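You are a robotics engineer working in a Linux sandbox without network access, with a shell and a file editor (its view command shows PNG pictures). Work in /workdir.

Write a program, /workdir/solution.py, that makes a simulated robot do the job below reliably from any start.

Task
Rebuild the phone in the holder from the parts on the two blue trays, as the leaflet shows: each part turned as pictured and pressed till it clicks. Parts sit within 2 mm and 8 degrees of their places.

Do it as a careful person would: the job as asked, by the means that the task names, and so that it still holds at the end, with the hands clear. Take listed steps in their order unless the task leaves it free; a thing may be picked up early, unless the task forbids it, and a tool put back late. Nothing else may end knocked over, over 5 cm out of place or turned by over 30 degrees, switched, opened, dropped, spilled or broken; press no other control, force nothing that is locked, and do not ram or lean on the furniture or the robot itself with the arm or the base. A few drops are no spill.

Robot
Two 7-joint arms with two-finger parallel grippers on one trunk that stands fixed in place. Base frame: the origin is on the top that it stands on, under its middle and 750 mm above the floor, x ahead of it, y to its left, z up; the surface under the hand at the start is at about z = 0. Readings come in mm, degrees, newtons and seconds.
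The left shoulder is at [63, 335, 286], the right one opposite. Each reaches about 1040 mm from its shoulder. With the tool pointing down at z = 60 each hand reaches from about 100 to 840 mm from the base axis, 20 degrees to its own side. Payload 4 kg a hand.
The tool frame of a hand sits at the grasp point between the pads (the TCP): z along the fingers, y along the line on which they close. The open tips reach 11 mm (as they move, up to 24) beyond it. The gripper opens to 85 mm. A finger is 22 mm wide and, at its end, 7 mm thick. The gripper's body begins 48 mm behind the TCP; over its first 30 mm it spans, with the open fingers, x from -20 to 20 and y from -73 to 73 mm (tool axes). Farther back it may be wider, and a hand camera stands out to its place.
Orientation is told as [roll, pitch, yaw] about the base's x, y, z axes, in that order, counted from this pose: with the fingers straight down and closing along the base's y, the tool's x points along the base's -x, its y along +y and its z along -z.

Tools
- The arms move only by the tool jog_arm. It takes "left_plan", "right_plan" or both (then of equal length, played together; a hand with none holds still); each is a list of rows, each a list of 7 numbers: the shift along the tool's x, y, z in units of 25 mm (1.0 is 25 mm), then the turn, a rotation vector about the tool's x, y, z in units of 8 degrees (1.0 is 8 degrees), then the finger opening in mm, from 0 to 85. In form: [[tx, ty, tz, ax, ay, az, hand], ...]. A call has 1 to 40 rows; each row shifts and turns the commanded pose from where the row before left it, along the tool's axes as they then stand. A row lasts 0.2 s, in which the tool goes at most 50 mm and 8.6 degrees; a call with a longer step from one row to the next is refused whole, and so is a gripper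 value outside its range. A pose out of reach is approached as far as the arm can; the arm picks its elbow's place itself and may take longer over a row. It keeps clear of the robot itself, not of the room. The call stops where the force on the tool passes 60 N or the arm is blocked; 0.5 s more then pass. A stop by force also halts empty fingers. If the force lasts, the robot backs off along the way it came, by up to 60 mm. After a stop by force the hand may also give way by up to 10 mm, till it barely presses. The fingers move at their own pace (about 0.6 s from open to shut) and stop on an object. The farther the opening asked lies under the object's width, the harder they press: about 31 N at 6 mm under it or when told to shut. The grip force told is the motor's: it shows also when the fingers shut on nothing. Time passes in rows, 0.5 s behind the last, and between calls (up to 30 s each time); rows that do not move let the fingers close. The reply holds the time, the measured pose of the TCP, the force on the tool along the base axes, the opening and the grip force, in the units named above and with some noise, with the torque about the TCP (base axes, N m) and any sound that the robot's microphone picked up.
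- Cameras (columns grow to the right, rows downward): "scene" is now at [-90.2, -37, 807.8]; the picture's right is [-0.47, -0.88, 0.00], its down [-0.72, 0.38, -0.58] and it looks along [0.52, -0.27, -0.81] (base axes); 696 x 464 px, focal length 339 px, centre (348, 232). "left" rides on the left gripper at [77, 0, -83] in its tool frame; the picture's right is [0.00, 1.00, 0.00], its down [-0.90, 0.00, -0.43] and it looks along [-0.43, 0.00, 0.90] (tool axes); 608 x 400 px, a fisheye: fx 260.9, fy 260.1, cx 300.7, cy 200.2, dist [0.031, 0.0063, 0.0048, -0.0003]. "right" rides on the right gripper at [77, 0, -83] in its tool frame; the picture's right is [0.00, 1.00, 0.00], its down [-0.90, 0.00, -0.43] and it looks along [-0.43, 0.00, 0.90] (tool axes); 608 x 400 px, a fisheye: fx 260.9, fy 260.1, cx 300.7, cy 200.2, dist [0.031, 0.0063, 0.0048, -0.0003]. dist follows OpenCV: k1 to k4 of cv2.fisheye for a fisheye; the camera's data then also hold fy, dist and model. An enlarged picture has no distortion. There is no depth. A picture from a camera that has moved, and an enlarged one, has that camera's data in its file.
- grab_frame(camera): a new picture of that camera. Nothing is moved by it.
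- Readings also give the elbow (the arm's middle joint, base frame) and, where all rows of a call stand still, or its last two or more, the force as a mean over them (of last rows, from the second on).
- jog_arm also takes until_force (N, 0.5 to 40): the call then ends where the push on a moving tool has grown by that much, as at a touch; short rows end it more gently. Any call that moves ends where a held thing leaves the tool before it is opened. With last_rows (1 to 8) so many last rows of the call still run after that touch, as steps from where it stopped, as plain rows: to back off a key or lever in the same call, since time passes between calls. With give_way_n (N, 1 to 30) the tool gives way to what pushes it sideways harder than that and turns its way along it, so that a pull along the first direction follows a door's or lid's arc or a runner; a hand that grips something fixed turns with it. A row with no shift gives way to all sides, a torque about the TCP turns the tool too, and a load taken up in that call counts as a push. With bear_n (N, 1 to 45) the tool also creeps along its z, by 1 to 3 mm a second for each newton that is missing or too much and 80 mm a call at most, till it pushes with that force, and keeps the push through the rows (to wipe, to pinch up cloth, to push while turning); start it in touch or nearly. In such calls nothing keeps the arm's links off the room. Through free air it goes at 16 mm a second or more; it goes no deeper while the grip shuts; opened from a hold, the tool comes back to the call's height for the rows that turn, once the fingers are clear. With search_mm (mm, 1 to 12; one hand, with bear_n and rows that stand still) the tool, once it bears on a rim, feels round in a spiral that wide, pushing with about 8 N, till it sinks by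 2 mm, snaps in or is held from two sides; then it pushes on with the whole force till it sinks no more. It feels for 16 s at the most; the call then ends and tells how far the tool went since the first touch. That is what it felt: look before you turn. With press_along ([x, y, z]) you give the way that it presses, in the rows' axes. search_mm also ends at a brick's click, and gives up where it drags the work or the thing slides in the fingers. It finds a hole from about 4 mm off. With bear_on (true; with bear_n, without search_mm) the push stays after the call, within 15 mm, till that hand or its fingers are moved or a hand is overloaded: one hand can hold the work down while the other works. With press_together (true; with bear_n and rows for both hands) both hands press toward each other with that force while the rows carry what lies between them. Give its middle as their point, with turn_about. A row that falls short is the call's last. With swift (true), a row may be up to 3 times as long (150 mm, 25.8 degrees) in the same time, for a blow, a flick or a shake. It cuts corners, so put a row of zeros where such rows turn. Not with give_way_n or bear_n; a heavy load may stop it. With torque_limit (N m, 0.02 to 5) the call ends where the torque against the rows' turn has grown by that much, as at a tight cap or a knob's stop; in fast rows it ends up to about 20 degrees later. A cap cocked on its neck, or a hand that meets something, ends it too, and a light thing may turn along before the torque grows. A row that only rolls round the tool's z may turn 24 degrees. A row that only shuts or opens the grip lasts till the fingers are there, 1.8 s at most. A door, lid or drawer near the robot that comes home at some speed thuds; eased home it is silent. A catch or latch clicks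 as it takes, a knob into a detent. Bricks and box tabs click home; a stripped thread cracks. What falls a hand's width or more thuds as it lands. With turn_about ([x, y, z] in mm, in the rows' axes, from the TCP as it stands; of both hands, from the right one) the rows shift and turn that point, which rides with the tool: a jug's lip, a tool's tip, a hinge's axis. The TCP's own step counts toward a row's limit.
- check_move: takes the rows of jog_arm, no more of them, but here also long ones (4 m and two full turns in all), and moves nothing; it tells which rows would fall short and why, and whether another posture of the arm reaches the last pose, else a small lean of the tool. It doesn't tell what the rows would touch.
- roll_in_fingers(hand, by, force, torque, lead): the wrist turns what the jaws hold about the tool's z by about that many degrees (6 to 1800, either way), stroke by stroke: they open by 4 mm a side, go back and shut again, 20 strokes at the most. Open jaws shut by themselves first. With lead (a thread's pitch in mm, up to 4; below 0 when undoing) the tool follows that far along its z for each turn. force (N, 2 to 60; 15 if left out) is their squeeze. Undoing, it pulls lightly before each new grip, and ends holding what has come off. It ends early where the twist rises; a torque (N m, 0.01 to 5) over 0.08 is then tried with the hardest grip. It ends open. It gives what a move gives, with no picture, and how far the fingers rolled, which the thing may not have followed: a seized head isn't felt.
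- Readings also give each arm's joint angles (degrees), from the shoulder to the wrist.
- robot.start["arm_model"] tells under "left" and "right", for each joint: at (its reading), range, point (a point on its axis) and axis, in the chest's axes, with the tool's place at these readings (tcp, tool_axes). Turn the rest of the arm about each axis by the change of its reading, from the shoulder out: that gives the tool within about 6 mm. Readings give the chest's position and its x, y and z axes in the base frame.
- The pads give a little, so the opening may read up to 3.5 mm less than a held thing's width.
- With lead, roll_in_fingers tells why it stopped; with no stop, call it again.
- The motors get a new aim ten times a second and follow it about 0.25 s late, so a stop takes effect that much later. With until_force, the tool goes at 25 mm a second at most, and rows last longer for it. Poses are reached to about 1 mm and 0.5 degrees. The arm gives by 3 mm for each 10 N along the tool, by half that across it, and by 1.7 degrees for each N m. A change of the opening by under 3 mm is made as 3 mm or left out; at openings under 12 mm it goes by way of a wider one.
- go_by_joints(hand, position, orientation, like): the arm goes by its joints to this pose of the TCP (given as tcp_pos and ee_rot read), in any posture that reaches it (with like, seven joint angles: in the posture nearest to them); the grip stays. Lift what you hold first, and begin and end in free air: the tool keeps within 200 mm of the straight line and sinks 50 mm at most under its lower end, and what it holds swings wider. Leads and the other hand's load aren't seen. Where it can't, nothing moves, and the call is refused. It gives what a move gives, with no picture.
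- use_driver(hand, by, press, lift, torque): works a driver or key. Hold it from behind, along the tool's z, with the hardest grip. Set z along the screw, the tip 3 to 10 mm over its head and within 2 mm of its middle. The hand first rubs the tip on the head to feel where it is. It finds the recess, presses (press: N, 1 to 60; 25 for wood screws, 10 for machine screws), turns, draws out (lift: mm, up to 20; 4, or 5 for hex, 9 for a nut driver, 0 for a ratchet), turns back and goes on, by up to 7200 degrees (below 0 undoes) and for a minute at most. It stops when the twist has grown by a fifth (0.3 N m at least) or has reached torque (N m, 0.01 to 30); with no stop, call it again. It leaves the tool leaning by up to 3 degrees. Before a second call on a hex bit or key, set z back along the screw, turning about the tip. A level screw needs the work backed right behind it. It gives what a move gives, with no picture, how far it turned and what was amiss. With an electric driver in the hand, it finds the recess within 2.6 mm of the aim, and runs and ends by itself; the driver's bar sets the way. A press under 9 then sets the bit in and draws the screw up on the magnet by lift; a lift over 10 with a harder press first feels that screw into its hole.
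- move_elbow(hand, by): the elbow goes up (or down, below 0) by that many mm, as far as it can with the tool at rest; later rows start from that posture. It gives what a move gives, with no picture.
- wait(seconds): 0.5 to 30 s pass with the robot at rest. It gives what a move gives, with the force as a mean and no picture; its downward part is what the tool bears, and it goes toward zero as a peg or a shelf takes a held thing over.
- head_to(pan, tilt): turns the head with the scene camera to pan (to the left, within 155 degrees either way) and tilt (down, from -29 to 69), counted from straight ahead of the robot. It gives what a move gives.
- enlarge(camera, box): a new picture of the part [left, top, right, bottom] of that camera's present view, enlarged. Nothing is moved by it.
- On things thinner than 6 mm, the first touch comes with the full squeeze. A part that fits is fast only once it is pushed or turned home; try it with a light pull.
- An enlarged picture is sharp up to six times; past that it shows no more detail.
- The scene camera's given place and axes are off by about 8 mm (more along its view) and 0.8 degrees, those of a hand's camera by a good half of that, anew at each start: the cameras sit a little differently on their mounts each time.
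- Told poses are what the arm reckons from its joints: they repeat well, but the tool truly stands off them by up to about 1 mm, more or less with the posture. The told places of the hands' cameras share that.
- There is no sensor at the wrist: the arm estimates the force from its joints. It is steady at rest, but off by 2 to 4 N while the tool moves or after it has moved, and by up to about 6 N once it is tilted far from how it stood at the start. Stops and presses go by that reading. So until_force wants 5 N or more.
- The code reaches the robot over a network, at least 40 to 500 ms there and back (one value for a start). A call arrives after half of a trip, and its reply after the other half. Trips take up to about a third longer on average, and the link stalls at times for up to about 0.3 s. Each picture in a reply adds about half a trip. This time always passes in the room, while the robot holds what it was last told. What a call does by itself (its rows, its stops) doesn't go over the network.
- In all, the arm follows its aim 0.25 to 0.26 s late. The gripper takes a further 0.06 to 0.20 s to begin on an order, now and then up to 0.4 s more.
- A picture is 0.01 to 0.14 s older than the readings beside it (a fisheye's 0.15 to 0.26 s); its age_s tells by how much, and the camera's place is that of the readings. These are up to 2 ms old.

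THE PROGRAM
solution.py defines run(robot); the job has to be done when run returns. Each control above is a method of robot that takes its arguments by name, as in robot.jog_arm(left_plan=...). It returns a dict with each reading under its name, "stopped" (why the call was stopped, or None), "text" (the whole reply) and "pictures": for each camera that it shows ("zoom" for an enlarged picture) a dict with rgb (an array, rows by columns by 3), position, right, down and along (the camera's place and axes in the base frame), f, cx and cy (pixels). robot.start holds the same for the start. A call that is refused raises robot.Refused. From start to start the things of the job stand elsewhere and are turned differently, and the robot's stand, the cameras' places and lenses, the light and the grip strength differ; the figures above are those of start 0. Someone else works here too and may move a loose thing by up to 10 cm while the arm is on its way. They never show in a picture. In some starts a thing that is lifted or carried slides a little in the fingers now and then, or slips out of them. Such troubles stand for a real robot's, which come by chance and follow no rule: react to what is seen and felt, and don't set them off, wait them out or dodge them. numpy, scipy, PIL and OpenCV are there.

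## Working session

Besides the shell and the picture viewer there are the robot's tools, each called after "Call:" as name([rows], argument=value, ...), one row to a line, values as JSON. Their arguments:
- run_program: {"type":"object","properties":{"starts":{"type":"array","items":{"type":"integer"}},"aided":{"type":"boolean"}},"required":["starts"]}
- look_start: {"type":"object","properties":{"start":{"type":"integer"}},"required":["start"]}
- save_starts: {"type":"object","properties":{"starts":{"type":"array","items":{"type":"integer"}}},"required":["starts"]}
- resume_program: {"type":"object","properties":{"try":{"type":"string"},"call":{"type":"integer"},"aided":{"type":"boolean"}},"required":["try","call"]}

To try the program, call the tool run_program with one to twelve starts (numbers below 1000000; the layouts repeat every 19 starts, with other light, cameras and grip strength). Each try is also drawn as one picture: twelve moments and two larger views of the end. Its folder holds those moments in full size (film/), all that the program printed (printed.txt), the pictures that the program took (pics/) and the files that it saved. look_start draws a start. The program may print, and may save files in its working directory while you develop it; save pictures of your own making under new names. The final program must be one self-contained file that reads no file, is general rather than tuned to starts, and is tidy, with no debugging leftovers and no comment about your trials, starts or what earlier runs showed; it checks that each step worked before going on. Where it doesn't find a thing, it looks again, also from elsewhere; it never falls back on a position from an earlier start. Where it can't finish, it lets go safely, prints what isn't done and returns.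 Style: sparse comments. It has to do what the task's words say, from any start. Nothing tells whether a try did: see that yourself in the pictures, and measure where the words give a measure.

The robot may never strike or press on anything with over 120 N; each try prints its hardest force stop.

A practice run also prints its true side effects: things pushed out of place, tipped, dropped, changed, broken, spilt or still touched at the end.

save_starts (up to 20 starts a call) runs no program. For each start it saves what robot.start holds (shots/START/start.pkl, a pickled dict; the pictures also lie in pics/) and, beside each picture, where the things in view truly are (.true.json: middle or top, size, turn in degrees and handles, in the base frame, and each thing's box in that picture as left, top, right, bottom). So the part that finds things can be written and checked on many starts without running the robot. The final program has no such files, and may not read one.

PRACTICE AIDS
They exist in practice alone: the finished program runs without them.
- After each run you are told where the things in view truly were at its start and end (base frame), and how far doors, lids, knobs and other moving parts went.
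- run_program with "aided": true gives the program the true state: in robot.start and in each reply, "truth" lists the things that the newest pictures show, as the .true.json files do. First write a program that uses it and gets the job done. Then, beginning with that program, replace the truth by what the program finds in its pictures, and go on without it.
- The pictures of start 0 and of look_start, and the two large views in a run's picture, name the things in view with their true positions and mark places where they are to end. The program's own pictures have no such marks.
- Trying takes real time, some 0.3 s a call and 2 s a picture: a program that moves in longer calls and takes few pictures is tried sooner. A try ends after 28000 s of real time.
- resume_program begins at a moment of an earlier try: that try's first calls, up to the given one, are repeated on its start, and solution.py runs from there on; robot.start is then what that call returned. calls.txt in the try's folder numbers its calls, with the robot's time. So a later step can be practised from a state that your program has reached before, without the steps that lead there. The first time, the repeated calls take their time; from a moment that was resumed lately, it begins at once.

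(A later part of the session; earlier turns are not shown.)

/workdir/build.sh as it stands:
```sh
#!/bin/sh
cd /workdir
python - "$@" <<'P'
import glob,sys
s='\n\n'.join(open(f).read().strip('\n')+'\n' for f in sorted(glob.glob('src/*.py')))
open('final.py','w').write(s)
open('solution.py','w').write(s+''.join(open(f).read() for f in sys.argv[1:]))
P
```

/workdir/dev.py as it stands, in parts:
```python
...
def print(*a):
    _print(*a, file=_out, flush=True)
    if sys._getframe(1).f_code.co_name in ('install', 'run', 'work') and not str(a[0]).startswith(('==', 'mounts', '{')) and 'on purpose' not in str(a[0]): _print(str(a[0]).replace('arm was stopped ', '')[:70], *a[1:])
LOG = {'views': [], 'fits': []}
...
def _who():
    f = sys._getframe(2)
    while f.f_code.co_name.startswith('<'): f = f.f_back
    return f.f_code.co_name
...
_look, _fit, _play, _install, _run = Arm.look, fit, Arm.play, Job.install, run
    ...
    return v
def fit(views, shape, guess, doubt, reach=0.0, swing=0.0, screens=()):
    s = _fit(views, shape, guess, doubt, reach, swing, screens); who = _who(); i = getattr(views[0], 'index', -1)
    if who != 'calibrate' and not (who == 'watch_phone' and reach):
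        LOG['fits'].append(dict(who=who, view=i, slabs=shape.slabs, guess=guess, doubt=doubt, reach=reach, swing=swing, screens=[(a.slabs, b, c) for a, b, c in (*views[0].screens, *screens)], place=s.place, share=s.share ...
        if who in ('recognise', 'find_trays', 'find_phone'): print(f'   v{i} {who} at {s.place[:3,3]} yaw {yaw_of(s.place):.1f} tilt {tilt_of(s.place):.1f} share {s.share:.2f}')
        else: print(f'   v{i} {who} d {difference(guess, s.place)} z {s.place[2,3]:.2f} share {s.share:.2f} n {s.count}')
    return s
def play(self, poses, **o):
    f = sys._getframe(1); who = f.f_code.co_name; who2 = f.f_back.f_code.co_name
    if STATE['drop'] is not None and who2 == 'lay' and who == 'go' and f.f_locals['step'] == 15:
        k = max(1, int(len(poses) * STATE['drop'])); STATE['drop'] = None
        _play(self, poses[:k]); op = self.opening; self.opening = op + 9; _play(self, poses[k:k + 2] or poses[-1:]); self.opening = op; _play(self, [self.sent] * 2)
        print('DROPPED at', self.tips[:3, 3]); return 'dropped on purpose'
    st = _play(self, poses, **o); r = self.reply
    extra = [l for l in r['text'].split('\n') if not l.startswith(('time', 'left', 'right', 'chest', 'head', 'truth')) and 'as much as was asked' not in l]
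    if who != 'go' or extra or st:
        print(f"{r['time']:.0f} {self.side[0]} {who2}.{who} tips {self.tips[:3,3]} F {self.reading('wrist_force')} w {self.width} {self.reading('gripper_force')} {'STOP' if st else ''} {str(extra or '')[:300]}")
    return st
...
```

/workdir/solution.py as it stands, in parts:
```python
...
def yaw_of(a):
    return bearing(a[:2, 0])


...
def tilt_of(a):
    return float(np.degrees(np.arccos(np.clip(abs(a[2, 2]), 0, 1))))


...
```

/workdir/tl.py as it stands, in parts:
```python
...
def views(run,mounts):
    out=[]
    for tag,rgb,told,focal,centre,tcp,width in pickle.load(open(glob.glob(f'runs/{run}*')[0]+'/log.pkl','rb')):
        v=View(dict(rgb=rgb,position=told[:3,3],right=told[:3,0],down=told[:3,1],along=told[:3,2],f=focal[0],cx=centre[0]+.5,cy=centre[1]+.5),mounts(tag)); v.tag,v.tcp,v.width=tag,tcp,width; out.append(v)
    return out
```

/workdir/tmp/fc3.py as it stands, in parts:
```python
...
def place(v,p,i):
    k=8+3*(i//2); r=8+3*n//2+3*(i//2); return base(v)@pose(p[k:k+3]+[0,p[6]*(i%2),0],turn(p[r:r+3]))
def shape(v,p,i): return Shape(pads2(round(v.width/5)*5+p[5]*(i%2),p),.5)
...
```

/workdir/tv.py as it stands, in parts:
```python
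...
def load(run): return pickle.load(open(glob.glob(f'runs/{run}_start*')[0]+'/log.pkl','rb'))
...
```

```bash
cd /workdir; sed -n 330,600p src/e_job.py; cat sm.py lg.py cl.sh
```

```text
    def makeshift(self, part):
        """The same for a part that lies badly. The fingers follow its slope from side to side, or close more level."""
        options = []
        for twist, (axis, shift) in product(range(0, 360, part.period or 30), part.spare_grips()):
            place = part.place @ pose(yaw=twist)
            slope = (1 - 2 * axis) * np.degrees(np.arctan2(place[2, axis], place[2, 2]))
            rolls = {0} if abs(slope) < 3 else {0, np.clip(slope / 2, -8, 8), np.clip(slope, -15, 15)}
            for flip, lean, roll in product((0, 180), SLANTS, rolls):
                grasp = Grasp(part, axis, shift, flip, lean, roll, direct=False)
                spin = abs(yaw_of(inverse(place) @ self.goal(grasp)))
                if tilt_of(grasp.on(place)) < 40:
                    options.append((abs(shift) / 2 + abs(lean) / 6 + abs(roll) / 2 + spin / 30, grasp, place))
        return options

    def goal(self, grasp):
        """The seat; or the pedestal, to take the part anew from there."""
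        return self.bench.seat(grasp.part) if grasp.direct else self.bench.tray(grasp.part).home(grasp.part)

    def easiest(self, options):
        options = [(cost + self.effort(arm, grasp.on(place)), arm, grasp, place)
                   for cost, grasp, place in options for arm in self.arms]
        return [option[1:] for option in sorted(options, key=lambda option: option[0])]

    def plan_fetch(self, part):
        """Brings a hand over the part that can take it and set it down; tells whether there is one."""
        return (self.bench.at_home(part) and self.fetch_by(self.nominal(part, part.place))
                or self.fetch_by(self.makeshift(part)))

    def fetch_by(self, options):
        sound = []
        for cost, grasp, place in options:
            for margin, risk in ((2, 0), (0.7, 15)):
                overlap = self.bench.overlap(grasp, place, margin)
                if overlap > 0.4:
                    risk += 12 * grasp.part.failures[grasp.kind] + 20 * max(0, (0.8 if grasp.direct else 1.8) - overlap)
                    sound.append((cost + risk, grasp, place))
                    break
        for arm, grasp, place in self.easiest(sound):
            goal = self.goal(grasp)
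            start, end = (grasp.on(at_height(at, CARRY)) for at in (place, goal))
            way = [grasp.over(place), grasp.on(raised(place, -3)), start,
                   *arm.chain.between(start, end, 500, 90), grasp.on(goal), grasp.over(goal)]
            if self.engage(arm, way, grasp.opening):
                self.grasp, grasp.part.place = grasp, place
                return True
        return False

    def plan_press(self, part):
        for arm, grasp, seat in self.easiest(self.nominal(part, self.bench.seat(part))):
            if self.engage(arm, [grasp.over(seat), grasp.pressing(seat)], grasp.opening):
                self.grasp = grasp
                return True
        raise Trouble(f"neither arm reaches the {part.name}'s place")

    # Handling a part

    def take(self, part):
        """Feels for the ground beside the part and grips it; gives its pose in the tool's frame."""
        bench, grasp, arm = self.bench, self.grasp, self.arm
        part.failures[grasp.kind] += 1
        astride, lowest = grasp.on(part.place, arm.opening), grasp.underside(part.place)
        room = bench.room(lowest, part, 0)
        clear = apply(part.place, part.sole + [0, 0, part.top])[:, 2].max() - lowest[:, 2].min() + 4
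        arm.go(backed(astride, clear + 10), backed(astride, clear))
        arm.lower(clear + max(room, 0) + 7, 6, clear + room - 4)
        stand = arm.tcp[2, 3] - astride[2, 3]
        error = stand + room if abs(stand + room) < 2.5 else 0
        lift, place = max(0.0, stand - error - 0.4), raised(part.place, error)
        if grasp.overlap(place, lift) < 0.3:
            raise Trouble(f"the fingers don't get down beside the {part.name}")
        if error and bench.at_home(part):
            arm.levels.append(error)
        arm.go(backed(grasp.on(place, arm.opening), lift + 3))
        view = arm.look(apply(place, [0, 0, part.top]), part.shape.radius + 12)
        seen = fit([view], part.shape, place, part.doubt(3, 3, 0.2, 0.5, 0.5, 3), 2.5, 3)
        if seen.share < 0.4:
            raise Trouble(f"the {part.name} isn't between the fingers")
        slip = difference(place, on_level(seen.place, view.camera[:3, 3], place[2, 3]))
        place = nudged(place, slip * [1, 1, 1, 0, 0, 1])
        part.place = raised(place, -error)
        if bench.at_home(part):
            tray = bench.tray(part)
            tray.move(pose((place - tray.home(part))[:3, 3]) @ tray.place)
        arm.settle(backed(grasp.on(place), lift), (1.0, 0.4, 0.3))
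        arm.grip(grasp.width - 4)
        if abs(arm.width - grasp.width) > 2 + abs(grasp.roll) / 8 or not arm.gripping:
            raise Trouble(f"the fingers missed the {part.name}")
        part.failures[grasp.kind] -= 1
        held = inverse(arm.tcp) @ place
        held[1, 3] = 0
        return held

    def lay(self, part, held):
        """Carries the part low over the table and lets go of it at its goal."""
        grasp, arm = self.grasp, self.arm

        def tool_for(height):
            goal = raised(self.goal(grasp), height)
            axes = goal[:3, :3] @ turn([0, 0, -yaw_of(pose(axes=grasp.axes) @ held)]) @ grasp.axes
            return pose(goal[:3, 3] - axes @ held[:3, 3], axes)

        gripped = held
        rise = CARRY - min(apply(part.place, part.sole)[:, 2].min(), CARRY - 6)
        try:
            arm.go(raised(arm.aim, rise), step=10)
            arm.go(tool_for(CARRY + 1 - self.goal(grasp)[2, 3]), step=15)
            for _ in range(2 * grasp.direct):
                view = arm.look(apply(arm.tcp @ held, [0, 0, part.top]), max(50, part.shape.radius + 22))
                seen = fit([view], part.shape, arm.tcp @ gripped, part.doubt(0.4, 0.4, 1.2, 3, 3, 2), 3, 4)
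                if seen.share < 0.3:
                    raise Trouble(f"the {part.name} isn't seen in the fingers")
                held = inverse(arm.tcp) @ seen.place
                if not self.watch_phone([view], part, seen.place):
                    raise Trouble("the phone isn't seen where it was")
                arm.go(tool_for(7.5))
            if not grasp.direct:
                arm.go(tool_for(10))
            for leeway in (0.55, 0.7, np.inf):
                if not arm.lower(16, 6):
                    raise Trouble(f"the {part.name} meets nothing at its place")
                miss = (arm.tcp @ held - self.goal(grasp))[:2, 3]
                if np.abs(miss).max() < leeway:
                    break
                arm.go(pose((*-miss / 2, 2.5)) @ arm.aim)
        finally:
            part.place = levelled(arm.tcp @ held)
        arm.grip(grasp.width + 4)
        arm.go(raised(arm.aim, 15), step=5)
        part.place = raised(self.goal(grasp), PROUD if grasp.direct else 0)

    def free(self, part):
        """Pushes a part that can't be gripped to where it can, or draws it there if there is no room behind it."""
        bench, hand = self.bench, underside(0)
        middle, face = (apply(part.place, points + np.array([0, 0, part.rim])) for points in (0, part.sole))
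        options = []
        for shift, yaw, lean in product(bench.ways_out(part), (0, 90, 180, 270), (0, 10, -10)):
            way = shift / np.linalg.norm(shift)
            axes = turn([0, 0, bearing(way) + yaw]) @ DOWN @ turn([0, lean, 0])
            back = (middle - face) @ way
            behind = pose(middle - way * (back.max() + 3 + (7.2 if yaw % 180 else PAD)), axes)
            behind = raised(behind, -bench.room(apply(behind, hand), part, 1.5))
            above = pose(middle, axes)
            above = raised(above, face[:, 2].max() - apply(above, hand)[:, 2].min())
            ways = [("draw", 25, above, shift)] if bench.room(apply(pose(middle, axes), hand), part, 1) > 0.5 else []
            if apply(behind, hand)[:, 2].min() < face[back > back.max() - 2, 2].mean() - 1.4:
                ways.append(("push", 0, behind, shift + 4 * way))
            for (manner, cost, tips, run), arm in product(ways, self.arms):
                kind = manner, round(bearing(way) / 60)
                here = tool_at(raised(tips, 5), 0)
                cost += 30 * part.failures[kind] + np.linalg.norm(shift) / 3 + self.effort(arm, here)
                options.append((cost, arm, kind, shift, [at_height(here, 85), here, pose(run) @ here]))
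        for _, arm, kind, shift, way in sorted(options, key=lambda option: option[0]):
            if self.engage(arm, way, 0):
                part.failures[kind] += 1
                arm.go(way[1], step=10)
                arm.lower(22, 6)
                self.slide(way[2], **({"bear_n": 8} if kind[0] == "draw" else {"until_force": 15}))
                part.place = pose(0.7 * shift) @ part.place
                return arm.go(at_height(arm.aim, 70))
        raise Lost(f"the {part.name} lies where the fingers can't get at it")

    def slide(self, there, **options):
        """Moves the hand to over there, at the height that it has."""
        arm = self.arm
        step = max(1.5, np.linalg.norm((there - arm.aim)[:2, 3]) / 20)
        if arm.play(arm.chain.between(arm.aim, at_height(there, arm.aim[2, 3]), step, 2), **options) or "bear_n" in options:
            arm.start_afresh()

    def press(self, part):
        """Presses with the shut fingers, harder each time, till it clicks."""
        arm = self.arm
        here, there = (self.grasp.pressing(place, part.top + 4) for place in (part.place, self.bench.seat(part)))
        arm.grip(0)
        arm.go(raised(here, 10), here)
        if np.abs(difference(here, there) / [1, 1, np.inf, 3, 3, 3]).max() > 0.7:
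            arm.lower(14, 5)
            arm.play([raised(arm.aim, -1.4)] * 2)
            self.slide(there, until_force=20)
        for force in (15, 24, 36):
            arm.lower(10 + force / 2, force)
            if arm.clicked:
                break
        arm.go(raised(arm.aim, 18))

    def install(self, part):
        presses = 0
        for _ in range(20):
            try:
                ready = self.locate(part)
                if not ready:
                    self.search(part)
                if self.bench.at_seat(part) and presses < 2:
                    if not ready:
                        self.plan_press(part)
                    presses += 1
                    self.press(part)
                    if any(arm.clicked for arm in self.arms):
                        return
                elif ready and not presses or self.plan_fetch(part):
                    presses = 0
                    for arm in self.arms:
                        arm.clicked = False
                    self.lay(part, self.take(part))
                elif self.bench.at_seat(part):
                    presses = 0
                else:
                    self.free(part)
            except Trouble as trouble:
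                print(f"{part.name}: {trouble}; trying again")
                self.let_go()
        raise Lost(f"the {part.name} didn't click into its place")

    def let_go(self):
        """Sets down what the hand may hold, and rises."""
        arm = self.arm
        if arm is not None and arm.aim[2, 3] < 150:
            if arm.gripping:
                arm.lower(arm.tips[2, 3] + 3, 6)
            if arm.opening > 0:
                arm.grip(arm.width + 5)
            arm.go(at_height(arm.aim, max(arm.aim[2, 3], 80)), step=10)

    def work(self):
        self.prepare()
        while self.bench.todo:
            for arm in self.arms:
                arm.clicked = False
            self.install(self.bench.todo[0])
            self.bench.tick_off()


def run(robot):
    bench = Bench()
    job = Job(robot, bench)
    try:
        job.work()
    except (Trouble, Lost, robot.Refused) as trouble:
        print(f"Stopped: {trouble}. Not fitted: {', '.join(part.name for part in bench.todo)}.")
        job.let_go()
    else:
        print("The phone is rebuilt.")
    for arm in job.arms:
        arm.retire(arm.rest)
import sys,glob,re
for run in sys.argv[1].split(','):
    txt=open(glob.glob(f'runs/{run}*')[0]+'/log.txt').read()
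    for sec in txt.split('\n== ')[1:]:
        name=sec.split('\n')[0]
        if len(sys.argv)>2 and not any(name.startswith(a) for a in sys.argv[2:]): continue
        out=[]; last=None; miss=0; view=''
        for l in sec.split('\n')[1:]:
            l=re.sub(r' +',' ',l.strip()).replace('[ ','[').replace(' ]',']')
            l=re.sub(r'(\d+\.\d+)',lambda m:str(round(float(m.group(1)))),l)
            m=re.match(r'(v\d+) recog',l)
            if m: view=m.group(1)
            if l.startswith('INSPECT'):
                if 'False' in l: miss+=1
                else: out.append((f'{miss}x miss ' if miss else '')+view+' '+l.split('True ')[1].rsplit(' ',1)[0].replace(' yaw ',' y').replace(' tilt ',' t')); miss=0
            elif l.startswith('truth'):
                if l!=last: out.append('T'+l[5:].replace(',',''))
                last=l
            elif l.startswith('grasp') and out: out.append('g'+re.sub(r", '[a-z ]*'\).*",')',l[5:]).replace(' ','').replace("'",'').replace('True','D').replace('False','').split('[')[0].replace('right','r').replace('left','l'))
            elif l.startswith('FREED'): out.append('FREE'+l[8:].split(' yaw')[0]+''.join(re.findall('push|draw',l)[-1:]))
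            elif 'trying again' in l and 'purpose' not in l: out.append('!'+l.split(': ')[1][4:34])
            elif l.startswith('HOME'): out.append('HOME')
            elif l.startswith(('LOST','STOP')): out.append(l[:4]+(f' after {miss}x miss' if miss else ''))
            elif 'heard' in l and 'snap' in l: out.append('SNAP')
            elif 'heard' in l: out.append(l.split('heard')[1][:20])
        if len(out)>1: print(f'{run[-2:]} {name}:',' | '.join(out)[:900])
exec(open('mb.py').read()); exec(open('src/d_arm.py').read())
def logs(run,only=None):
    L=pickle.load(open(glob.glob(f'runs/{run}*')[0]+'/log.pkl','rb')); V=[]
    for i,d in enumerate(L['views']):
        if only is not None and i not in only: V.append(None); continue
        t=d['camera'] if 'camera' in d else nudged(d['told'],d['mount']); v=View(dict(rgb=cv2.imdecode(d['jpg'],1),position=t[:3,3],right=t[:3,0],down=t[:3,1],along=t[:3,2],f=d['focal'][0],cx=d['centre'][0]+.5,cy=d['centre'][1]+.5))
        v.tag,v.tcp,v.width,v.side,v.point=d['tag'],d['tcp'],d['width'],d['side'],d.get('point'); v.screens=[(Shape(fingers(v.width),30),v.tcp@pose((0,0,tip_length(v.width)))@pose(axes=DOWN),.8)]; V.append(v)
    for f in L['fits']:
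      if only is None or f['view'] in only: f['scr']=[(Shape(a,30 if len(a)==6 and a[0][2]==22 else 1.0),b,c) for a,b,c in f['screens']]
    return V,L['fits']
def label(im,t): cv2.putText(im,t,(4,14),0,.45,(0,255,255),1,cv2.LINE_AA); return im
if __name__=='__main__' and len(sys.argv)>2 and sys.argv[0]=='lg.py':
    V,F=logs(sys.argv[1],[int(a.rstrip('pf')) for a in sys.argv[3:]]); c=int(sys.argv[2]); s=1500//c; ims=[]
    for a in sys.argv[3:]:
        i=int(a.rstrip('pf')); v=V[i]; fs=[f for f in F if f['view']==i and (f['who']=='watch_phone')==a.endswith('f')]
        if fs and not a.endswith('p'):
            f=fs[-1] if not any(f['who']=='recognise' for f in fs) else max([f for f in fs if f['who']=='recognise'],key=lambda f:f['share'])
            im=over(v,Shape(f['slabs'],.8),f['place'],s/608,f['scr']) if a.endswith('f') else draw(v,Shape(f['slabs'],.5),f['place'],f['scr'],out=s)
        else: im=np.ascontiguousarray((255*(cv2.resize(v.rgb[::-1,::-1,::-1],(s,s),interpolation=cv2.INTER_AREA)/255.)**.7).astype(np.uint8))
        ims.append(label(im,f'{i} {v.tag}'))
    mont(ims,c,'tmp/a.png')
#!/bin/sh
# cl.sh RUN FROM [TO]: compact log between parts
f=$(ls runs/$1*/log.txt 2>/dev/null || ls runs/$1*/printed.txt)
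awk -v a="== $2" -v b="== ${3:-zzz}" 'index($0,a)==1{p=1} index($0,b)==1{p=0} p' $f | grep -v '^$' | grep -v 'press.grip' | grep -v 'n 0$' | awk '!(/recognise/ && $NF<0.40)' | sed -E 's/ +/ /g; s/\[ /[/g; s/ \]/]/g; s/watch_phone/ph/; s/watch_surroundings/sur/; s/recognise at/rec/; s/ share / s/; s/; the commanded pose is now the measured one//g; s/ F \[[^]]*\]//' | cut -c1-140
```

```bash
cd /workdir; python - <<'P'
s=open('dev.py').read()
s=s.replace("def fit(views, shape, guess, doubt, reach=0.0, swing=0.0, screens=()):\n    s = _fit(views, shape, guess, doubt, reach, swing, screens); who = _who(); i = getattr(views[0], 'index', -1)\n",
"def fit(views, shape, guess, doubt, reach=0.0, swing=0.0, screens=(), **kw):\n    s = _fit(views, shape, guess, doubt, reach, swing, screens, **kw); who = _who(); i = getattr(views[0], 'index', -1)\n    if who == 'fitted': return s\n")
s=s.replace("def play(self, poses, **o):","""_recognise = recognise
def recognise(views, part, spot, reach):
    out = _recognise(views, part, spot, reach); i = views[0].index
    for s in out[:3]:
        LOG['fits'].append(dict(who='recognise', view=i, slabs=part.shape.slabs, guess=s.place, screens=[(a.slabs, b, c) for a, b, c in views[0].screens], place=s.place, share=s.share))
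        print(f'   v{i} recognise at {s.place[:3,3]} yaw {yaw_of(s.place):.1f} tilt {tilt_of(s.place):.1f} share {s.share:.2f}')
    return out
def play(self, poses, **o):""")
open('dev.py','w').write(s)
P
./build.sh dev.py exp.py; python -c "import ast;ast.parse(open('solution.py').read())"
```

```text
(no output)
```

Call:
run_program(starts=[9,18], aided=true)

```text
start 9: the program crashed; ended at 2236 s after 1202 calls; force stops 0; side effects: none; picture: runs/034_start9/film.png
truly, at the start (base frame, mm): rear camera middle [243.0, 171.0, 16.0], turned -75.0 degrees; earpiece middle [259.0, 111.0, 15.0], turned -75.0 degrees; front camera middle [274.0, 53.0, 16.0], turned -75.0 degrees; main board middle [304.0, -229.0, 15.0], turned -105.0 degrees; shield can middle [189.0, 157.0, 14.0], turned -75.0 degrees; charging board middle [203.0, 96.0, 16.0], turned -75.0 degrees; loudspeaker middle [220.0, 39.0, 16.0], turned -75.0 degrees; sim reader middle [135.0, 143.0, 15.0], turned -75.0 degrees; vibration motor middle [151.0, 83.0, 15.0], turned -75.0 degrees; slim battery middle [290.0, -305.0, 16.0], turned -105.0 degrees; flex strip middle [203.0, -282.0, 15.0], turned -105.0 degrees; board cover middle [223.0, -207.0, 15.0], turned -105.0 degrees; port bracket middle [166.0, 25.0, 15.0], turned -75.0 degrees; teal back cover middle [227.0, -372.0, 16.0], turned -105.0 degrees; phone leaflet middle [550.0, 42.0, 133.0], turned -98.0 degrees; large blue kitting tray middle [243.0, -295.0, 9.0], turned -105.0 degrees
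truly, at the end (base frame, mm): rear camera middle [242.0, 175.0, 16.0], turned -75.0 degrees; earpiece middle [351.0, -56.0, 19.0], turned -90.0 degrees; front camera middle [331.0, -55.0, 20.0], turned -91.0 degrees; main board middle [319.0, -236.0, 21.0], turned -106.0 degrees; shield can middle [319.0, 12.0, 8.0], turned -79.0 degrees; charging board middle [203.0, 95.0, 16.0], turned -75.0 degrees; loudspeaker middle [235.0, -2.0, 9.0], turned 101.0 degrees; sim reader middle [274.0, 13.0, 9.0], turned -75.0 degrees; vibration motor middle [274.0, 7.0, 6.0], turned -15.0 degrees; slim battery middle [294.0, -307.0, 16.0], turned -105.0 degrees; flex strip middle [206.0, -284.0, 15.0], turned 75.0 degrees; board cover middle [224.0, -208.0, 15.0], turned -106.0 degrees; port bracket middle [227.0, -23.0, 18.0], turned -82.0 degrees; teal back cover middle [324.0, -140.0, 5.0], turned -91.0 degrees; large blue kitting tray middle [245.0, -296.0, 9.0], turned -106.0 degrees; small blue kitting tray middle [203.0, 96.0, 8.0], turned -75.0 degrees
 line 1514, in _plan_fetch
    return _plan_fetch0(self, part)
  File "solution.py", line 1466, in new
    t = time.process_time(); out = old(self, *a); after(self, out, time.process_time() - t, *a); return out
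                                   ~~~^^^^^^^^^^
  File "solution.py", line 1198, in plan_fetch
    or self.fetch_by(self.makeshift(part)))
       ~~~~~~~~~~~~~^^^^^^^^^^^^^^^^^^^^^^
  File "solution.py", line 1214, in fetch_by
    if self.engage(arm, way, grasp.opening):
       ~~~~~~~~~~~^^^^^^^^^^^^^^^^^^^^^^^^^
  File "solution.py", line 1164, in engage
    arm.travel(way)
    ~~~~~~~~~~^^^^^
  File "solution.py", line 791, in travel
    return self.go(*high, targets[0])
           ~~~~~~~^^^^^^^^^^^^^^^^^^^
  File "solution.py", line 766, in go
    raise Trouble(f"the {self.side} arm fell short of its aim")
<run_path>.Trouble: the left arm fell short of its aim

During handling of the above exception, another exception occurred:

Traceback (most recent call last):
  File "solution.py", line 1407, in run
    job.work()
    ~~~~~~~~^^
  File "solution.py", line 1523, in _work
    try: self.install(part); STATE['testing'] = False; break
         ~~~~~~~~~~~~^^^^^^
  File "solution.py", line 1498, in install
    _install(self, part)
    ~~~~~~~~^^^^^^^^^^^^
  File "solution.py", line 1381, in install
    self.let_go()
    ~~~~~~~~~~~^^
  File "solution.py", line 1392, in let_go
    arm.go(at_height(arm.aim, max(arm.aim[2, 3], 80)), step=10)
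    ~~~~~~^^^^^^^^^^^^^^^^^^^^^^^^^^^^^^^^^^^^^^^^^^^^^^^^^^^^^
  File "solution.py", line 766, in go
    raise Trouble(f"the {self.side} arm fell short of its aim")
<run_path>.Trouble: the left arm fell short of its aim

During handling of the above exception, another exception occurred:

Traceback (most recent call last):
  File "solution.py", line 1502, in run
    try: _run(robot)
         ~~~~^^^^^^^
  File "solution.py", line 1410, in run
    job.let_go()
    ~~~~~~~~~~^^
  File "solution.py", line 1392, in let_go
    arm.go(at_height(arm.aim, max(arm.aim[2, 3], 80)), step=10)
    ~~~~~~^^^^^^^^^^^^^^^^^^^^^^^^^^^^^^^^^^^^^^^^^^^^^^^^^^^^^
  File "solution.py", line 766, in go
    raise Trouble(f"the {self.side} arm fell short of its aim")
<run_path>.Trouble: the left arm fell short of its aim

start 18: the program crashed; ended at 2529 s after 1201 calls; force stops 0; side effects: none; picture: runs/034_start18/film.png
truly, at the start (base frame, mm): rear camera middle [260.0, 121.0, 16.0], turned -82.0 degrees; earpiece middle [268.0, 60.0, 15.0], turned -82.0 degrees; front camera middle [276.0, 0.0, 16.0], turned -82.0 degrees; main board middle [357.0, -239.0, 15.0], turned -86.0 degrees; shield can middle [204.0, 114.0, 14.0], turned -82.0 degrees; charging board middle [211.0, 52.0, 16.0], turned -82.0 degrees; loudspeaker middle [221.0, -7.0, 16.0], turned -82.0 degrees; sim reader middle [149.0, 106.0, 15.0], turned -82.0 degrees; vibration motor middle [157.0, 45.0, 15.0], turned -82.0 degrees; slim battery middle [368.0, -316.0, 16.0], turned -86.0 degrees; flex strip middle [278.0, -321.0, 15.0], turned -86.0 degrees; board cover middle [273.0, -245.0, 15.0], turned -86.0 degrees; port bracket middle [165.0, -15.0, 15.0], turned -82.0 degrees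; teal back cover middle [329.0, -399.0, 16.0], turned -86.0 degrees; phone leaflet middle [576.0, -142.0, 133.0], turned -97.0 degrees; large blue kitting tray middle [320.0, -322.0, 9.0], turned -86.0 degrees
truly, at the end (base frame, mm): rear camera middle [326.0, 32.0, 3.0], turned -88.0 degrees; earpiece middle [333.0, -66.0, 17.0], turned -170.0 degrees; front camera middle [386.0, 4.0, 3.0], turned -143.0 degrees; main board middle [349.0, -239.0, 15.0], turned -87.0 degrees; shield can middle [318.0, -58.0, 13.0], turned -90.0 degrees; charging board middle [246.0, 2.0, 7.0], turned -90.0 degrees; loudspeaker middle [241.0, -38.0, 8.0], turned 109.0 degrees; sim reader middle [149.0, 88.0, 7.0], turned 93.0 degrees; vibration motor middle [157.0, 42.0, 15.0], turned -59.0 degrees; slim battery middle [367.0, -318.0, 16.0], turned -87.0 degrees; flex strip middle [280.0, -323.0, 15.0], turned -83.0 degrees; board cover middle [274.0, -246.0, 15.0], turned -86.0 degrees; port bracket middle [167.0, -18.0, 15.0], turned -82.0 degrees; teal back cover middle [349.0, -335.0, 17.0], turned -86.0 degrees; large blue kitting tray middle [320.0, -322.0, 9.0], turned -87.0 degrees; phone leaflet middle [576.0, -142.0, 133.0], turned -97.0 degrees
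the port bracket meets nothing at its place; trying agai
board cover: the left arm fell short of its aim; trying again
board cover: the left arm fell short of its aim; trying again
board cover: the left arm fell short of its aim; trying again
board cover: the left arm fell short of its aim; trying again
board cover: the left arm fell short of its aim; trying again
board cover: the left arm fell short of its aim; trying again
board cover: the left arm fell short of its aim; trying again
board cover: the left arm fell short of its aim; trying again
board cover: the left arm fell short of its aim; trying again
board cover: the left arm fell short of its aim; trying again
board cover: the left arm fell short of its aim; trying again
board cover: the left arm fell short of its aim; trying again
board cover: the left arm fell short of its aim; trying again
board cover: the left arm fell short of its aim; trying again
board cover: the left arm fell short of its aim; trying again
board cover: the left arm fell short of its aim; trying again
board cover: the left arm fell short of its aim; trying again
board cover: the left arm fell short of its aim; trying again
LOST board cover the board cover didn't click into its place
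teal back cover: the left arm fell short of its aim; trying again
teal back cover: the left arm fell short of its aim; trying again
teal back cover: the left arm fell short of its aim; trying again
teal back cover: the left arm fell short of its aim; trying again
teal back cover: the left arm fell short of its aim; trying again
teal back cover: the left arm fell short of its aim; trying again
teal back cover: the left arm fell short of its aim; trying again
teal back cover: the left arm fell short of its aim; trying again
LOST teal back cover dev stop
The phone is rebuilt.
times None
Traceback (most recent call last):
  File "solution.py", line 1502, in run
    try: _run(robot)
         ~~~~^^^^^^^
  File "solution.py", line 1414, in run
    arm.retire(arm.rest)
    ~~~~~~~~~~^^^^^^^^^^
  File "solution.py", line 801, in retire
    return self.go(place)
           ~~~~~~~^^^^^^^
  File "solution.py", line 766, in go
    raise Trouble(f"the {self.side} arm fell short of its aim")
<run_path>.Trouble: the left arm fell short of its aim
```

```bash
cd /workdir; tail -5 runs/034_start9/calls.txt | cut -c1-300; tail -5 runs/034_start18/calls.txt | cut -c1-300; grep -n "fell short" runs/034_start9/log.txt | head -3; grep -n -B8 -m1 "fell short" runs/034_start9/log.txt | cut -c1-400;  grep -n -B8 -m1 "fell short" runs/034_start18/log.txt | cut -c1-400; wc -l runs/031_*/calls.txt
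```

```text
1198 2231.0 s jog_arm
1199 2233.0 s jog_arm
1200 2234.0 s jog_arm
1201 2235.2 s jog_arm
1202 2236.2 s jog_arm
1197 2523.1 s jog_arm
1198 2524.2 s jog_arm
1199 2525.4 s jog_arm
1200 2526.6 s jog_arm
1201 2528.5 s jog_arm
872:teal back cover: the left arm fell short of its aim; trying again
873:teal back cover: the left arm fell short of its aim; trying again
895:teal back cover: the left arm fell short of its aim; trying again
864-  INSPECT [ 300.85 -150.41] True [ 306.24 -125.27    5.5 ] yaw -97.3 tilt 10.9 8.7s
865-    truth [305.0, -125.0, 9.0] -97.0 11
866-  grasp ('left', 0, 0, 0, 0, False, 'teal back cover') ov 1.70 [ 46.  54. -37.  76.  35.  71. -82.] 8.3s
867-2150 l take.lower tips [ 306.04 -126.75    6.76] F [0.  3.3 3. ] w 65.5 0.0 STOP 
868-   v227 take d [-0.3  -0.93 -0.02  0.21 -0.42  0.27] z 4.66 share 0.72 n 874
869-2154 l take.grip tips [ 305.72 -126.21    7.03] F [-0.1 -0.6  3.5] w 60.5 18.6  
870-2165 l lay.lower tips [ 230.11 -373.67   13.4 ] F [0.2 1.1 5.4] w 60.5 18.4 STOP 
871-2166 l lay.grip tips [ 230.11 -373.57   13.7 ] F [0.4 2.1 3.3] w 64.5 0.1  
872:teal back cover: the left arm fell short of its aim; trying again
878-  INSPECT [ 298.09 -193.51] True [ 285.97 -215.6    11.18] yaw -83.8 tilt 20.2 8.5s
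879-    truth [287.0, -214.0, 11.0] -84.0 20
880-  grasp ('left', 1, 0, 20, 0, False, 'board cover') ov 2.54 [  68.   49.    2.   74.   -2.   57. -161.] 6.9s
881-2368 l take.lower tips [ 285.13 -207.79    4.85] F [ 0.1 -0.9  1.3] w 35.8 0.1 STOP 
882-   v223 take d [-1.51  0.81 -0.93 -0.02  0.42 -0.35] z 9.10 share 0.91 n 712
883-2374 l take.grip tips [ 285.83 -205.83   10.95] F [ 1.  -0.4  0.4] w 30.7 17.2  
884-2382 l lay.lower tips [ 272.98 -238.52   16.58] F [ 1.1 -1.   3. ] w 30.7 17.7 STOP 
885-2384 l lay.grip tips [ 272.69 -238.01   16.78] F [ 0.9 -1.5  0.5] w 35.2 0.0  
886:board cover: the left arm fell short of its aim; trying again
  378 runs/031_start41/calls.txt
  445 runs/031_start43/calls.txt
  823 total
```

```bash
cd /workdir; python sm.py 034_start9,034_start18
```

```text
t9 earpiece: v7 [305 47 5] y-85 t0 | T [305 49 7] -85 0 | g(r,0,0,0,0,) | g(r,1,0,0,0,D) | HOME
t9 earpiece: v13 [332 17 0.] y-108 t0 | T [332 16 2] -108 0 | g(r,1,0,0,0,) | g(r,1,0,0,0,D) | HOME
t9 front camera: v24 [305 17 5] y-75 t49 | T [305 17 5] -76 48 | g(r,1,4,38,0,) | g(r,1,4,0,0,D) | HOME
t9 front camera: T [333 -59 20] -92 180 | LOST after 5x miss
t9 rear camera: v44 [324 46 0.] y-95 t0 | T [324 47 3] -95 0 | g(l,0,8,0,0,) | g(l,1,0,0,0,D) | HOME
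t9 rear camera: v50 [335 8 0.] y-87 t0 | T [335 9 3] -87 0 | g(l,1,4,0,0,) | g(l,1,0,-2,0,D) | HOME
t9 main board: v56 [313 -196 8] y-103 t18 | T [313 -195 10] -103 18 | g(l,1,0,20,0,) | g(l,0,0,0,0,D) | HOME
t9 main board: v62 [326 -63 22] y-92 t9 | T [326 -63 23] -93 9 | g(l,0,0,-10,0,) | g(l,0,0,0,0,D) | HOME
t9 shield can: v68 [316 14 3.] y-82 t19 | T [315 14 4] -82 19 | g(r,1,-8,-38,15,) | !shield can isn't between the f | v71 [315 12 3.] y-82 t19 | g(r,1,-8,-28,15,) | !right arm was stopped (stopped | T [319 12 8] -79 90 | LOST after 5x miss
t9 charging board: T [245 -28 22] -77 2 | 2x miss v94 [248 -28 20] y-77 t4 | g(r,1,-16,-10,0,) | g(r,0,0,0,0,D) | HOME
t9 charging board: T [249 -38 22] -80 10 | 3x miss v108 [252 -37 20] y-80 t11 | g(r,0,4,-10,-3,) | g(r,0,0,0,0,D) | HOME
t9 loudspeaker: T [232 8 8] 104 180 | LOST after 5x miss
t9 vibration motor: T [272 9 6] -24 90 | LOST after 5x miss
t9 sim reader: v142 [240 56 5] y-85 t0 | T [239 56 7] -85 0 | g(r,0,0,0,0,) | g(r,0,0,0,0,D) | HOME
t9 sim reader: T [274 13 9] -75 55 | LOST after 5x miss
t9 slim battery: v162 [324 -210 15] y-98 t0 | T [322 -210 18] -98 0 | g(l,1,0,0,0,) | g(l,0,3,0,0,D) | HOME
t9 slim battery: v168 [289 -111 7] y-105 t14 | T [289 -112 9] -105 14 | g(l,1,0,-10,2,) | g(l,0,3,0,0,D) | HOME
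t9 flex strip: v174 [239 -227 13] y-105 t15 | T [240 -226 15] -105 14 | g(l,0,29,10,0,) | g(l,0,29,0,0,D) | HOME
t9 flex strip: v180 [255 -175 5] y-98 t0 | T [256 -174 7] 82 0 | g(l,0,29,0,0,) | g(l,0,29,0,0,D) | HOME
t9 port bracket: v186 [227 -58 18] y-89 t84 | T [226 -26 19] -87 157 | g | FREE [287 -117 18]push | T [227 -23 18] -82 161 | 4x miss v198 [388 -46 22] y-91 t78 | FREE [390 -46 22]push | 1x miss v204 [126 25 -4] y-74 t63 | LOST
t9 board cover: v208 [327 -54 20] y-90 t0 | T [327 -53 21] -90 3 | g(l,0,0,0,0,) | g(l,0,0,0,0,D) | HOME
t9 board cover: v216 [236 -193 14] y-102 t18 | T [237 -192 15] -102 18 | g(l,1,4,10,0,) | g(l,0,0,0,0,D) | HOME
t9 teal back cover: v222 [308 -78 15] y-93 t16 | T [307 -78 18] -93 15 | g(l,0,4,0,0,) | !left arm was stopped (stopped  | v225 [306 -125 6] y-97 t11 | T [305 -125 9] -97 11 | g(l,0,0,0,0,) | !left arm fell short of its aim | !left arm fell short of its aim | g(r,0,0,-15,0,D) | HOME
t9 teal back cover: v231 [325 -140 3] y-91 t5 | T [324 -140 5] -91 4 | !left arm fell short of its aim
18 earpiece: T [333 -66 17] 101 90 | 2x miss v13 [348 -109 14] y-85 t46 | g | FREE [338 -99 14]push | LOST after 5x miss
18 front camera: T [321 -38 3] -152 180 | 3x miss v37 [414 294 -5] y-101 t77 | g | LOST
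18 rear camera: v41 [299 53 5] y-84 t0 | T [298 54 8] -84 0 | g(l,0,0,0,0,) | g(l,1,0,0,0,D) | HOME
18 rear camera: T [326 32 3] -88 180 | LOST after 5x miss
18 main board: v61 [354 -220 13.] y-88 t0 | T [354 -219 15] -88 0 | g(l,1,0,0,0,) | g(l,0,0,0,0,D) | HOME
18 main board: v67 [354 -219 13] y-91 t18 | T [353 -218 14] -90 18 | g(l,1,0,10,0,) | !main board isn't between the f | v70 [354 -221 13.] y-86 t0 | T [355 -221 15] -86 0 | g(l,1,0,0,0,) | g(l,0,0,0,0,D) | HOME
18 shield can: v76 [317 -60 10] y-90 t23 | T [318 -58 13] -90 23 | g(l,1,4,-28,0,) | !fingers don't get down beside  | 1x miss v82 [188 139 9] y7 t68 | g | FREE [188 136 9]push | 3x miss v92 [113 89 2] y-81 t61 | LOST
18 charging board: v96 [244 -54 10] y-87 t19 | T [241 -54 12] -87 18 | g(r,1,-8,-20,0,) | g(r,0,0,0,0,D) | HOME
18 charging board: T [246 1 7] -90 166 | 3x miss v110 [242 -106 20] y90 t60 | g | FREE [242 -48 20]push | 2x miss v118 [244 -99 26] y92 t66 | FREE [216 -99 26]push | v120 [238 -104 14] y90 t59 | LOST
18 loudspeaker: !fingers missed the loudspeaker | !fingers missed the loudspeaker | g(r,1,1,9,0,D) | v128 [249 -106 20] y-87 t11 | T [248 -104 21] -87 11 | g(r,1,0,-10,0,) | g(r,1,1,9,0,D) | HOME
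18 loudspeaker: T [241 -38 8] 109 180 | LOST after 5x miss
18 vibration motor: v148 [184 21 5] y-82 t0 | T [183 20 7] -83 0 | g(r,0,0,0,0,) | g(r,0,0,0,0,D) | HOME
18 vibration motor: v154 [204 6 5] y-82 t0 | T [202 5 7] -89 0 | g(r,0,0,0,0,) | g(r,0,0,0,0,D) | HOME
18 sim reader: T [149 88 7] 93 180 | LOST after 5x miss
18 slim battery: v173 [341 -200 8] y-86 t25 | T [340 -199 11] -85 26 | g(r,1,0,-10,0,) | g(r,0,3,0,0,D) | HOME
18 slim battery: v179 [348 -195 8] y-88 t22 | T [347 -194 10] -88 22 | g(r,1,0,-10,0,) | !fingers missed the slim batter | v182 [347 -195 5] y-87 t14 | T [347 -193 7] -87 14 | g(r,1,0,10,0,) | g(r,0,3,0,0,D) | HOME
18 flex strip: v188 [291 -292 5] y-87 t0 | T [291 -292 7] -87 0 | g(r,0,29,0,0,) | g(r,0,29,0,0,D) | HOME
18 flex strip: v194 [298 -262 12] y-81 t13 | T [297 -262 15] -81 14 | g(l,0,29,10,0,) | !left arm was stopped (stopped  | v197 [298 -273 5] y-51 t0 | T [298 -272 7] -51 0 | g(l,0,29,0,0,) | !fingers missed the flex strip; | v200 [298 -273 5] y-51 t0 | T [298 -273 7] -51 0 | g(l,0,-29,0,0,) | !fingers don't get down beside  | v202 [297 -273 5] y-51 t0 | g(l,0,29,-10,0,) | g(l,0,29,0,0,D) | HOME
18 port bracket: v208 [196 -51 5] y-83 t12 | T [198 -51 5] -83 10 | g(l,1,-8,10,5,) | g(l,0,0,0,0,D) | HOME
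18 port bracket: v214 [211 -62 5] y-100 t32 | T [210 -62 7] -100 32 | g(l,0,0,28,-6,) | !port bracket meets nothing at  | v217 [165 -18 13.] y-82 t4 | T [167 -18 15] -82 0 | g(l,0,0,-4,0,D) | HOME
18 board cover: v221 [286 -216 11] y-84 t20 | T [287 -214 11] -84 20 | g(l,1,0,20,0,) | !left arm fell short of its aim | !left arm fell short of its aim | !left arm fell short of its aim | !left arm fell short of its aim | !left arm fell short of its aim | !left arm fell short of its aim | !left arm fell short of its aim | !left arm fell short of its aim | !left arm fell short of its aim | !left arm fell short of its aim | !left arm fell short of its aim | !left arm fell short of its aim | !left arm fell short of its aim | !left arm fell short of its aim | !left arm fell short of its aim | !left arm fell short of its aim | !left arm fell short of its aim | !left arm fell short of its aim | LOST
18 teal back cover: !left arm fell short of its aim | g(r,0,0,0,0,D) | T [349 -335 17] -86 13 | !left arm fell short of its aim | !left arm fell short of its aim | !left arm fell short of its aim | !left arm fell short of its aim | !left arm fell short of its aim | !left arm fell short of its aim | !left arm fell short of its aim | LOST after 4x miss
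```

```bash
cd /workdir; ls runs/034_start18 | head -20; grep -n "238[0-9]\.[0-9] s" runs/034_start18/calls.txt | head; sed -n 886,900p runs/034_start18/log.txt | cut -c1-300; grep -h DROPPED runs/034_start9/log.txt | tr -s ' ' | cut -c12-40 | tr '\n' ' '; grep -n "216[0-9]\.[0-9] s" runs/034_start9/calls.txt | head
```

```text
calls.txt
film
film.png
log.pkl
log.txt
pics
printed.txt
solution.py
1118:1118 2382.1 s jog_arm
1119:1119 2383.5 s jog_arm
1120:1120 2385.1 s jog_arm
1121:1121 2386.6 s jog_arm
1122:1122 2388.0 s jog_arm
1123:1123 2389.4 s jog_arm
board cover: the left arm fell short of its aim; trying again
board cover: the left arm fell short of its aim; trying again
board cover: the left arm fell short of its aim; trying again
board cover: the left arm fell short of its aim; trying again
board cover: the left arm fell short of its aim; trying again
board cover: the left arm fell short of its aim; trying again
board cover: the left arm fell short of its aim; trying again
board cover: the left arm fell short of its aim; trying again
board cover: the left arm fell short of its aim; trying again
board cover: the left arm fell short of its aim; trying again
board cover: the left arm fell short of its aim; trying again
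board cover: the left arm fell short of its aim; trying again
board cover: the left arm fell short of its aim; trying again
board cover: the left arm fell short of its aim; trying again
board cover: the left arm fell short of its aim; trying again
[317.59 29.74 31.79] [335.89 -6.47 32.3 ] [315.86 -4.11 32.35] [350.94 -72.66 32.55] [323.92 33.69 32.81] [340.8 -7.27 33.32] [ 316.74 -173.87 29.07] [325.94 -50.64 30.17] [319.24 -6.24 30.56] [248.8 -40.86 29.92] [248.78 -39.16 30.35] [242.9 -28.8 32.01] [260.56 -17.86 32.55] [248.91 44.78 31.61] [285.06 -6.8 32.51] [ 319.09 -190.47 32.91] [292.4 -83.14 33.6 ] [ 271.34 -213.11 31.41] [ 290.68 -161.55 31.41] [250.83 -40.1 33.73] [327.7 -50.36 33.01] [ 250.5 -175.9 31.91] [290.78 -50.74 33.18] [ 315.48 -119.04 32.58] 1167:1167 2160.3 s jog_arm
1168:1168 2161.2 s jog_arm
1169:1169 2165.2 s jog_arm
1170:1170 2166.4 s jog_arm
1171:1171 2167.8 s jog_arm
1172:1172 2169.8 s jog_arm
```

```bash
cd /workdir
cat mb.py | head -40; cat mkset.py rb.py; grep -n "INSPECT\|truth\|^==" runs/034_start9/log.txt | grep -A2 -B1 "False" | grep -v "^--" | awk 'NR<30' | cut -c1-110; python - <<'P'
import pickle
d=pickle.load(open('/workdir/shots/0/start.pkl','rb')); print(d['arm_model']['left']['range'])
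P
```

```text
exec(open('tv.py').read())
import copy
def bundle(views,hands,slabs,place,mounts,windows=(1,.6,.4,.3,.2,.2),shift_sd=.25,mount_sd=(3,.4),slab_sd=(1,1,1.5,1.5,.7,1,1,.3),free=None,screens=(),shifts=None,pose_sd=(1,1,.01,.01,.01,1),tie=None):
    slabs=np.array(slabs,float); s0=slabs.copy(); mounts=np.array(mounts,float); m0=mounts.copy(); shifts=np.zeros((len(views),3)) if shifts is None else shifts.copy()
    ns=slabs.size; N=ns+12+3*len(views)+6; p0=place.copy()
    sd=np.tile(slab_sd,(len(slabs),1)).astype(float)
    if free is not None: sd=sd*np.where(free,1,1e-3)
    flat=slabs[:,5]==slabs[:,6]; round_=(slabs[:,2]==slabs[:,3])&(slabs[:,4]==slabs[:,2]/2)
    sd[slabs[:,4]==0,4]=1e-3; sd[slabs[:,7]==0,7]=1e-3
    for w in windows:
        S=Shape(slabs,.5); H=np.zeros((N,N)); b=np.zeros(N); stat=np.zeros((len(slabs),3))
        for i,(v,h) in enumerate(zip(views,hands)):
            v.camera=pose(shifts[i])@nudged(v.told,mounts[h])
            e=Edges(v,S,place,2*w,screens)
            if not e.count: continue
            eye=apply(inverse(place),v.camera[:3,3]); P=S.silhouette(eye)
            idx=np.array([np.argmin(np.abs(P-p).sum(1)+100*(S.slab!=k)) for p,k in zip(e.points,e.slab)])
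            width=max(w*e.scale,5*w); f,cl=e.nearest(np.zeros(e.count),width)
            ag=cl*np.clip(1-(f/(1.5*width))**2,0,1)**2; wt=ag/(.25*max(e.scale,5))**2
            J=np.zeros((e.count,N)); n=S.normal[idx]; ax,ay=abs(n.T)
            def sh(**d):
                T=copy.copy(S)
                for k,val in d.items(): setattr(T,k,getattr(S,k)+val)
                return ((v.project(apply(place,T.silhouette(eye)[idx]))-e.pixels)*e.across).sum(1)/.01
            out=sh(xy=.01*S.normal)
            cols=[out*n[:,0],out*n[:,1],out*ax/2,out*ay/2,out*(1-ax-ay),sh(low=.01),sh(high=.01),sh(fillet=.01)]
            for k,c in enumerate(cols): J[np.arange(e.count),e.slab*8+k]=c
            for k in range(6): J[:,ns+6*h+k]=e.shift(place,nudged(v.camera,.01*np.eye(6)[k]))/.01
            for k in range(3): J[:,ns+12+3*i+k]=e.shift(place,pose(.01*np.eye(3)[k])@v.camera)/.01
            J[:,-6:]=e.slope(place)
            H+=J.T*wt@J; b+=J.T@(wt*f)
            np.add.at(stat,e.slab,np.c_[np.ones(e.count),ag,ag*(f/e.scale)**2])
        pr=np.r_[sd.ravel(),np.tile(np.repeat(mount_sd,3),2),np.full(shifts.size,shift_sd),pose_sd]
        H+=np.diag(1/pr**2); b-=np.r_[(slabs-s0).ravel(),(mounts-m0).ravel(),shifts.ravel(),difference(p0,place)]/pr**2
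        def con(terms,val=0):
            r=np.zeros(N)
            for (k,j),c in terms: r[k*8+j]+=c
            H[:]+=1e5*np.outer(r,r); b[:]-=1e5*r*(r[:ns]@slabs.ravel()-val)
        for k in range(len(slabs)):
            if flat[k]: con([((k,5),1),((k,6),-1)])
import sys,glob,re,pickle,numpy as np,os
out=pickle.load(open('tmp/set.pkl','rb')) if os.path.exists('tmp/set.pkl') else []
num=lambda s:[float(x) for x in re.findall(r'-?\d+\.?\d*',s)]
for run in sys.argv[1:]:
    d=glob.glob(f'runs/{run}*')[0]; L=pickle.load(open(d+'/log.pkl','rb')); V=L['views']; lines=open(d+'/log.txt').read().split('\n')
    out=[c for c in out if c['run']!=run]
    m=[l for l in lines if l.startswith('mounts')][0]; ph=num(m.split('phone')[1].split('trays')[0]); tr=num(m.split('trays')[1])
    I=[i for i,v in enumerate(V) if v['tag'].endswith(' inspect')][::2]; k=0; seen={}; lost=[]
    for n,l in enumerate(lines):
        if l.startswith('== '): name=l[3:]
        if l.startswith(('LOST','STOP')): lost.append(name)
        if l.startswith('  INSPECT'):
            spot=num(l.split(']')[0])
            if k>=len(I) or np.abs(V[I[k]]['point'][:2]-spot).max()>0.1: continue
            i=I[k]; k+=1
            if not lines[n+1].startswith('    truth'): continue
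            t=num(lines[n+1]); dist=np.abs(np.array(t[:2])-spot).max(); key=(name,*t,dist<34)
            if 34<=dist<70: continue
            seen[key]=seen.get(key,0)+1
            if seen[key]>(3 if dist<34 else 2): continue
            ref=[v for v in V[:i] if v['tag'] in (name+' locate',name+' take')][:2]
            fits=[[f for f in L['fits'] if V[f['view']] is r and f['who']!='watch_phone'] for r in ref]
            out.append(dict(run=run,name=name,i=i,spot=np.r_[spot,10],truth=t,present=dist<34,views=V[i:i+2],phone=ph,trays=tr,lost=list(lost),ref=ref,refplace=[max(f,key=lambda f:f['share'])['place'] for f in fits]))
pickle.dump(out,open('tmp/set.pkl','wb')); print(len(out),sum(c['present'] for c in out))
exec(open('lg.py').read().split("if __name__")[0]); exec(open('src/e_job.py').read())
import time
SET=pickle.load(open('tmp/set.pkl','rb'))
def mkview(d):
    t=d['camera']; v=View(dict(rgb=cv2.imdecode(d['jpg'],1),position=t[:3,3],right=t[:3,0],down=t[:3,1],along=t[:3,2],f=d['focal'][0],cx=d['centre'][0]+.5,cy=d['centre'][1]+.5))
    v.screens=[(Shape(fingers(d['width']),30),d['tcp']@pose((0,0,tip_length(d['width'])))@pose(axes=DOWN),.8)]; return v
def mkbench(c):
    b=Bench(); b.phone=pose(c['phone'][:3],yaw=c['phone'][3]); t=c['trays']
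    for k,tray in enumerate(b.trays): tray.move(pose(t[5*k:5*k+3],yaw=t[5*k+3]))
    while b.todo[0].name!=c['name']:
        if b.todo[0].name in c['lost']: p=b.todo.pop(0); p.place=pose((0,0,0))
        else: b.todo[0].place=b.seat(b.todo[0]); b.tick_off()
    p=b.todo[0]; p.place=pose(c['spot']); return b,p
def crop(v,point,r,out):
    c=v.project(np.array(point,float)); r=r*v.scale(np.array(point,float)); k=out/2/r; M=np.array([[k,0,out/2-k*c[0]],[0,k,out/2-k*c[1]]])
    return np.ascontiguousarray((255*(cv2.warpAffine(v.rgb[:,:,::-1],M,(out,out),flags=cv2.INTER_CUBIC)/255.)**.7).astype(np.uint8)[::-1,::-1])
111:== front camera
124:  INSPECT [350.94 -68.5 ] False  6.1s
125:    truth [333.0, -59.0, 20.0] -92.0 180
131:  INSPECT [276.11  52.88] False  5.9s
132:    truth [333.0, -59.0, 20.0] -92.0 180
136:  INSPECT [388.34 348.36] False  6.5s
137:    truth [333.0, -59.0, 20.0] -92.0 180
141:  INSPECT [348.8  -46.54] False  6.7s
142:    truth [333.0, -59.0, 20.0] -92.0 180
146:  INSPECT [380.6  -94.96] False  6.4s
147:    truth [333.0, -59.0, 20.0] -92.0 180
150:== rear camera
293:    truth [315.0, 14.0, 4.0] -82.0 19
306:  INSPECT [316.58   7.3 ] False  9.7s
307:    truth [319.0, 12.0, 8.0] -79.0 90
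313:  INSPECT [190.93 156.35] False  8.5s
314:    truth [319.0, 12.0, 8.0] -79.0 90
318:  INSPECT [352.1  -49.49] False  9.8s
319:    truth [319.0, 12.0, 8.0] -79.0 90
323:  INSPECT [265.97 -43.4 ] False  9.8s
324:    truth [319.0, 12.0, 8.0] -79.0 90
328:  INSPECT [244.22 -54.71] False  9.4s
329:    truth [319.0, 12.0, 8.0] -79.0 90
332:== charging board
346:  INSPECT [248.47 -40.86] False  12.1s
347:    truth [245.0, -28.0, 22.0] -77.0 2
353:  INSPECT [206.46  96.27] False  10.5s
354:    truth [245.0, -28.0, 22.0] -77.0 2
361:  INSPECT [241.96 -46.54] True [247.81 -27.76  19.68] yaw -77.2 tilt 3.7 11.4s
[[-175.0, 175.0], [-126.0, 126.0], [-175.0, 175.0], [2.0, 145.0], [-175.0, 175.0], [-117.0, 117.0], [-175.0, 175.0]]
```

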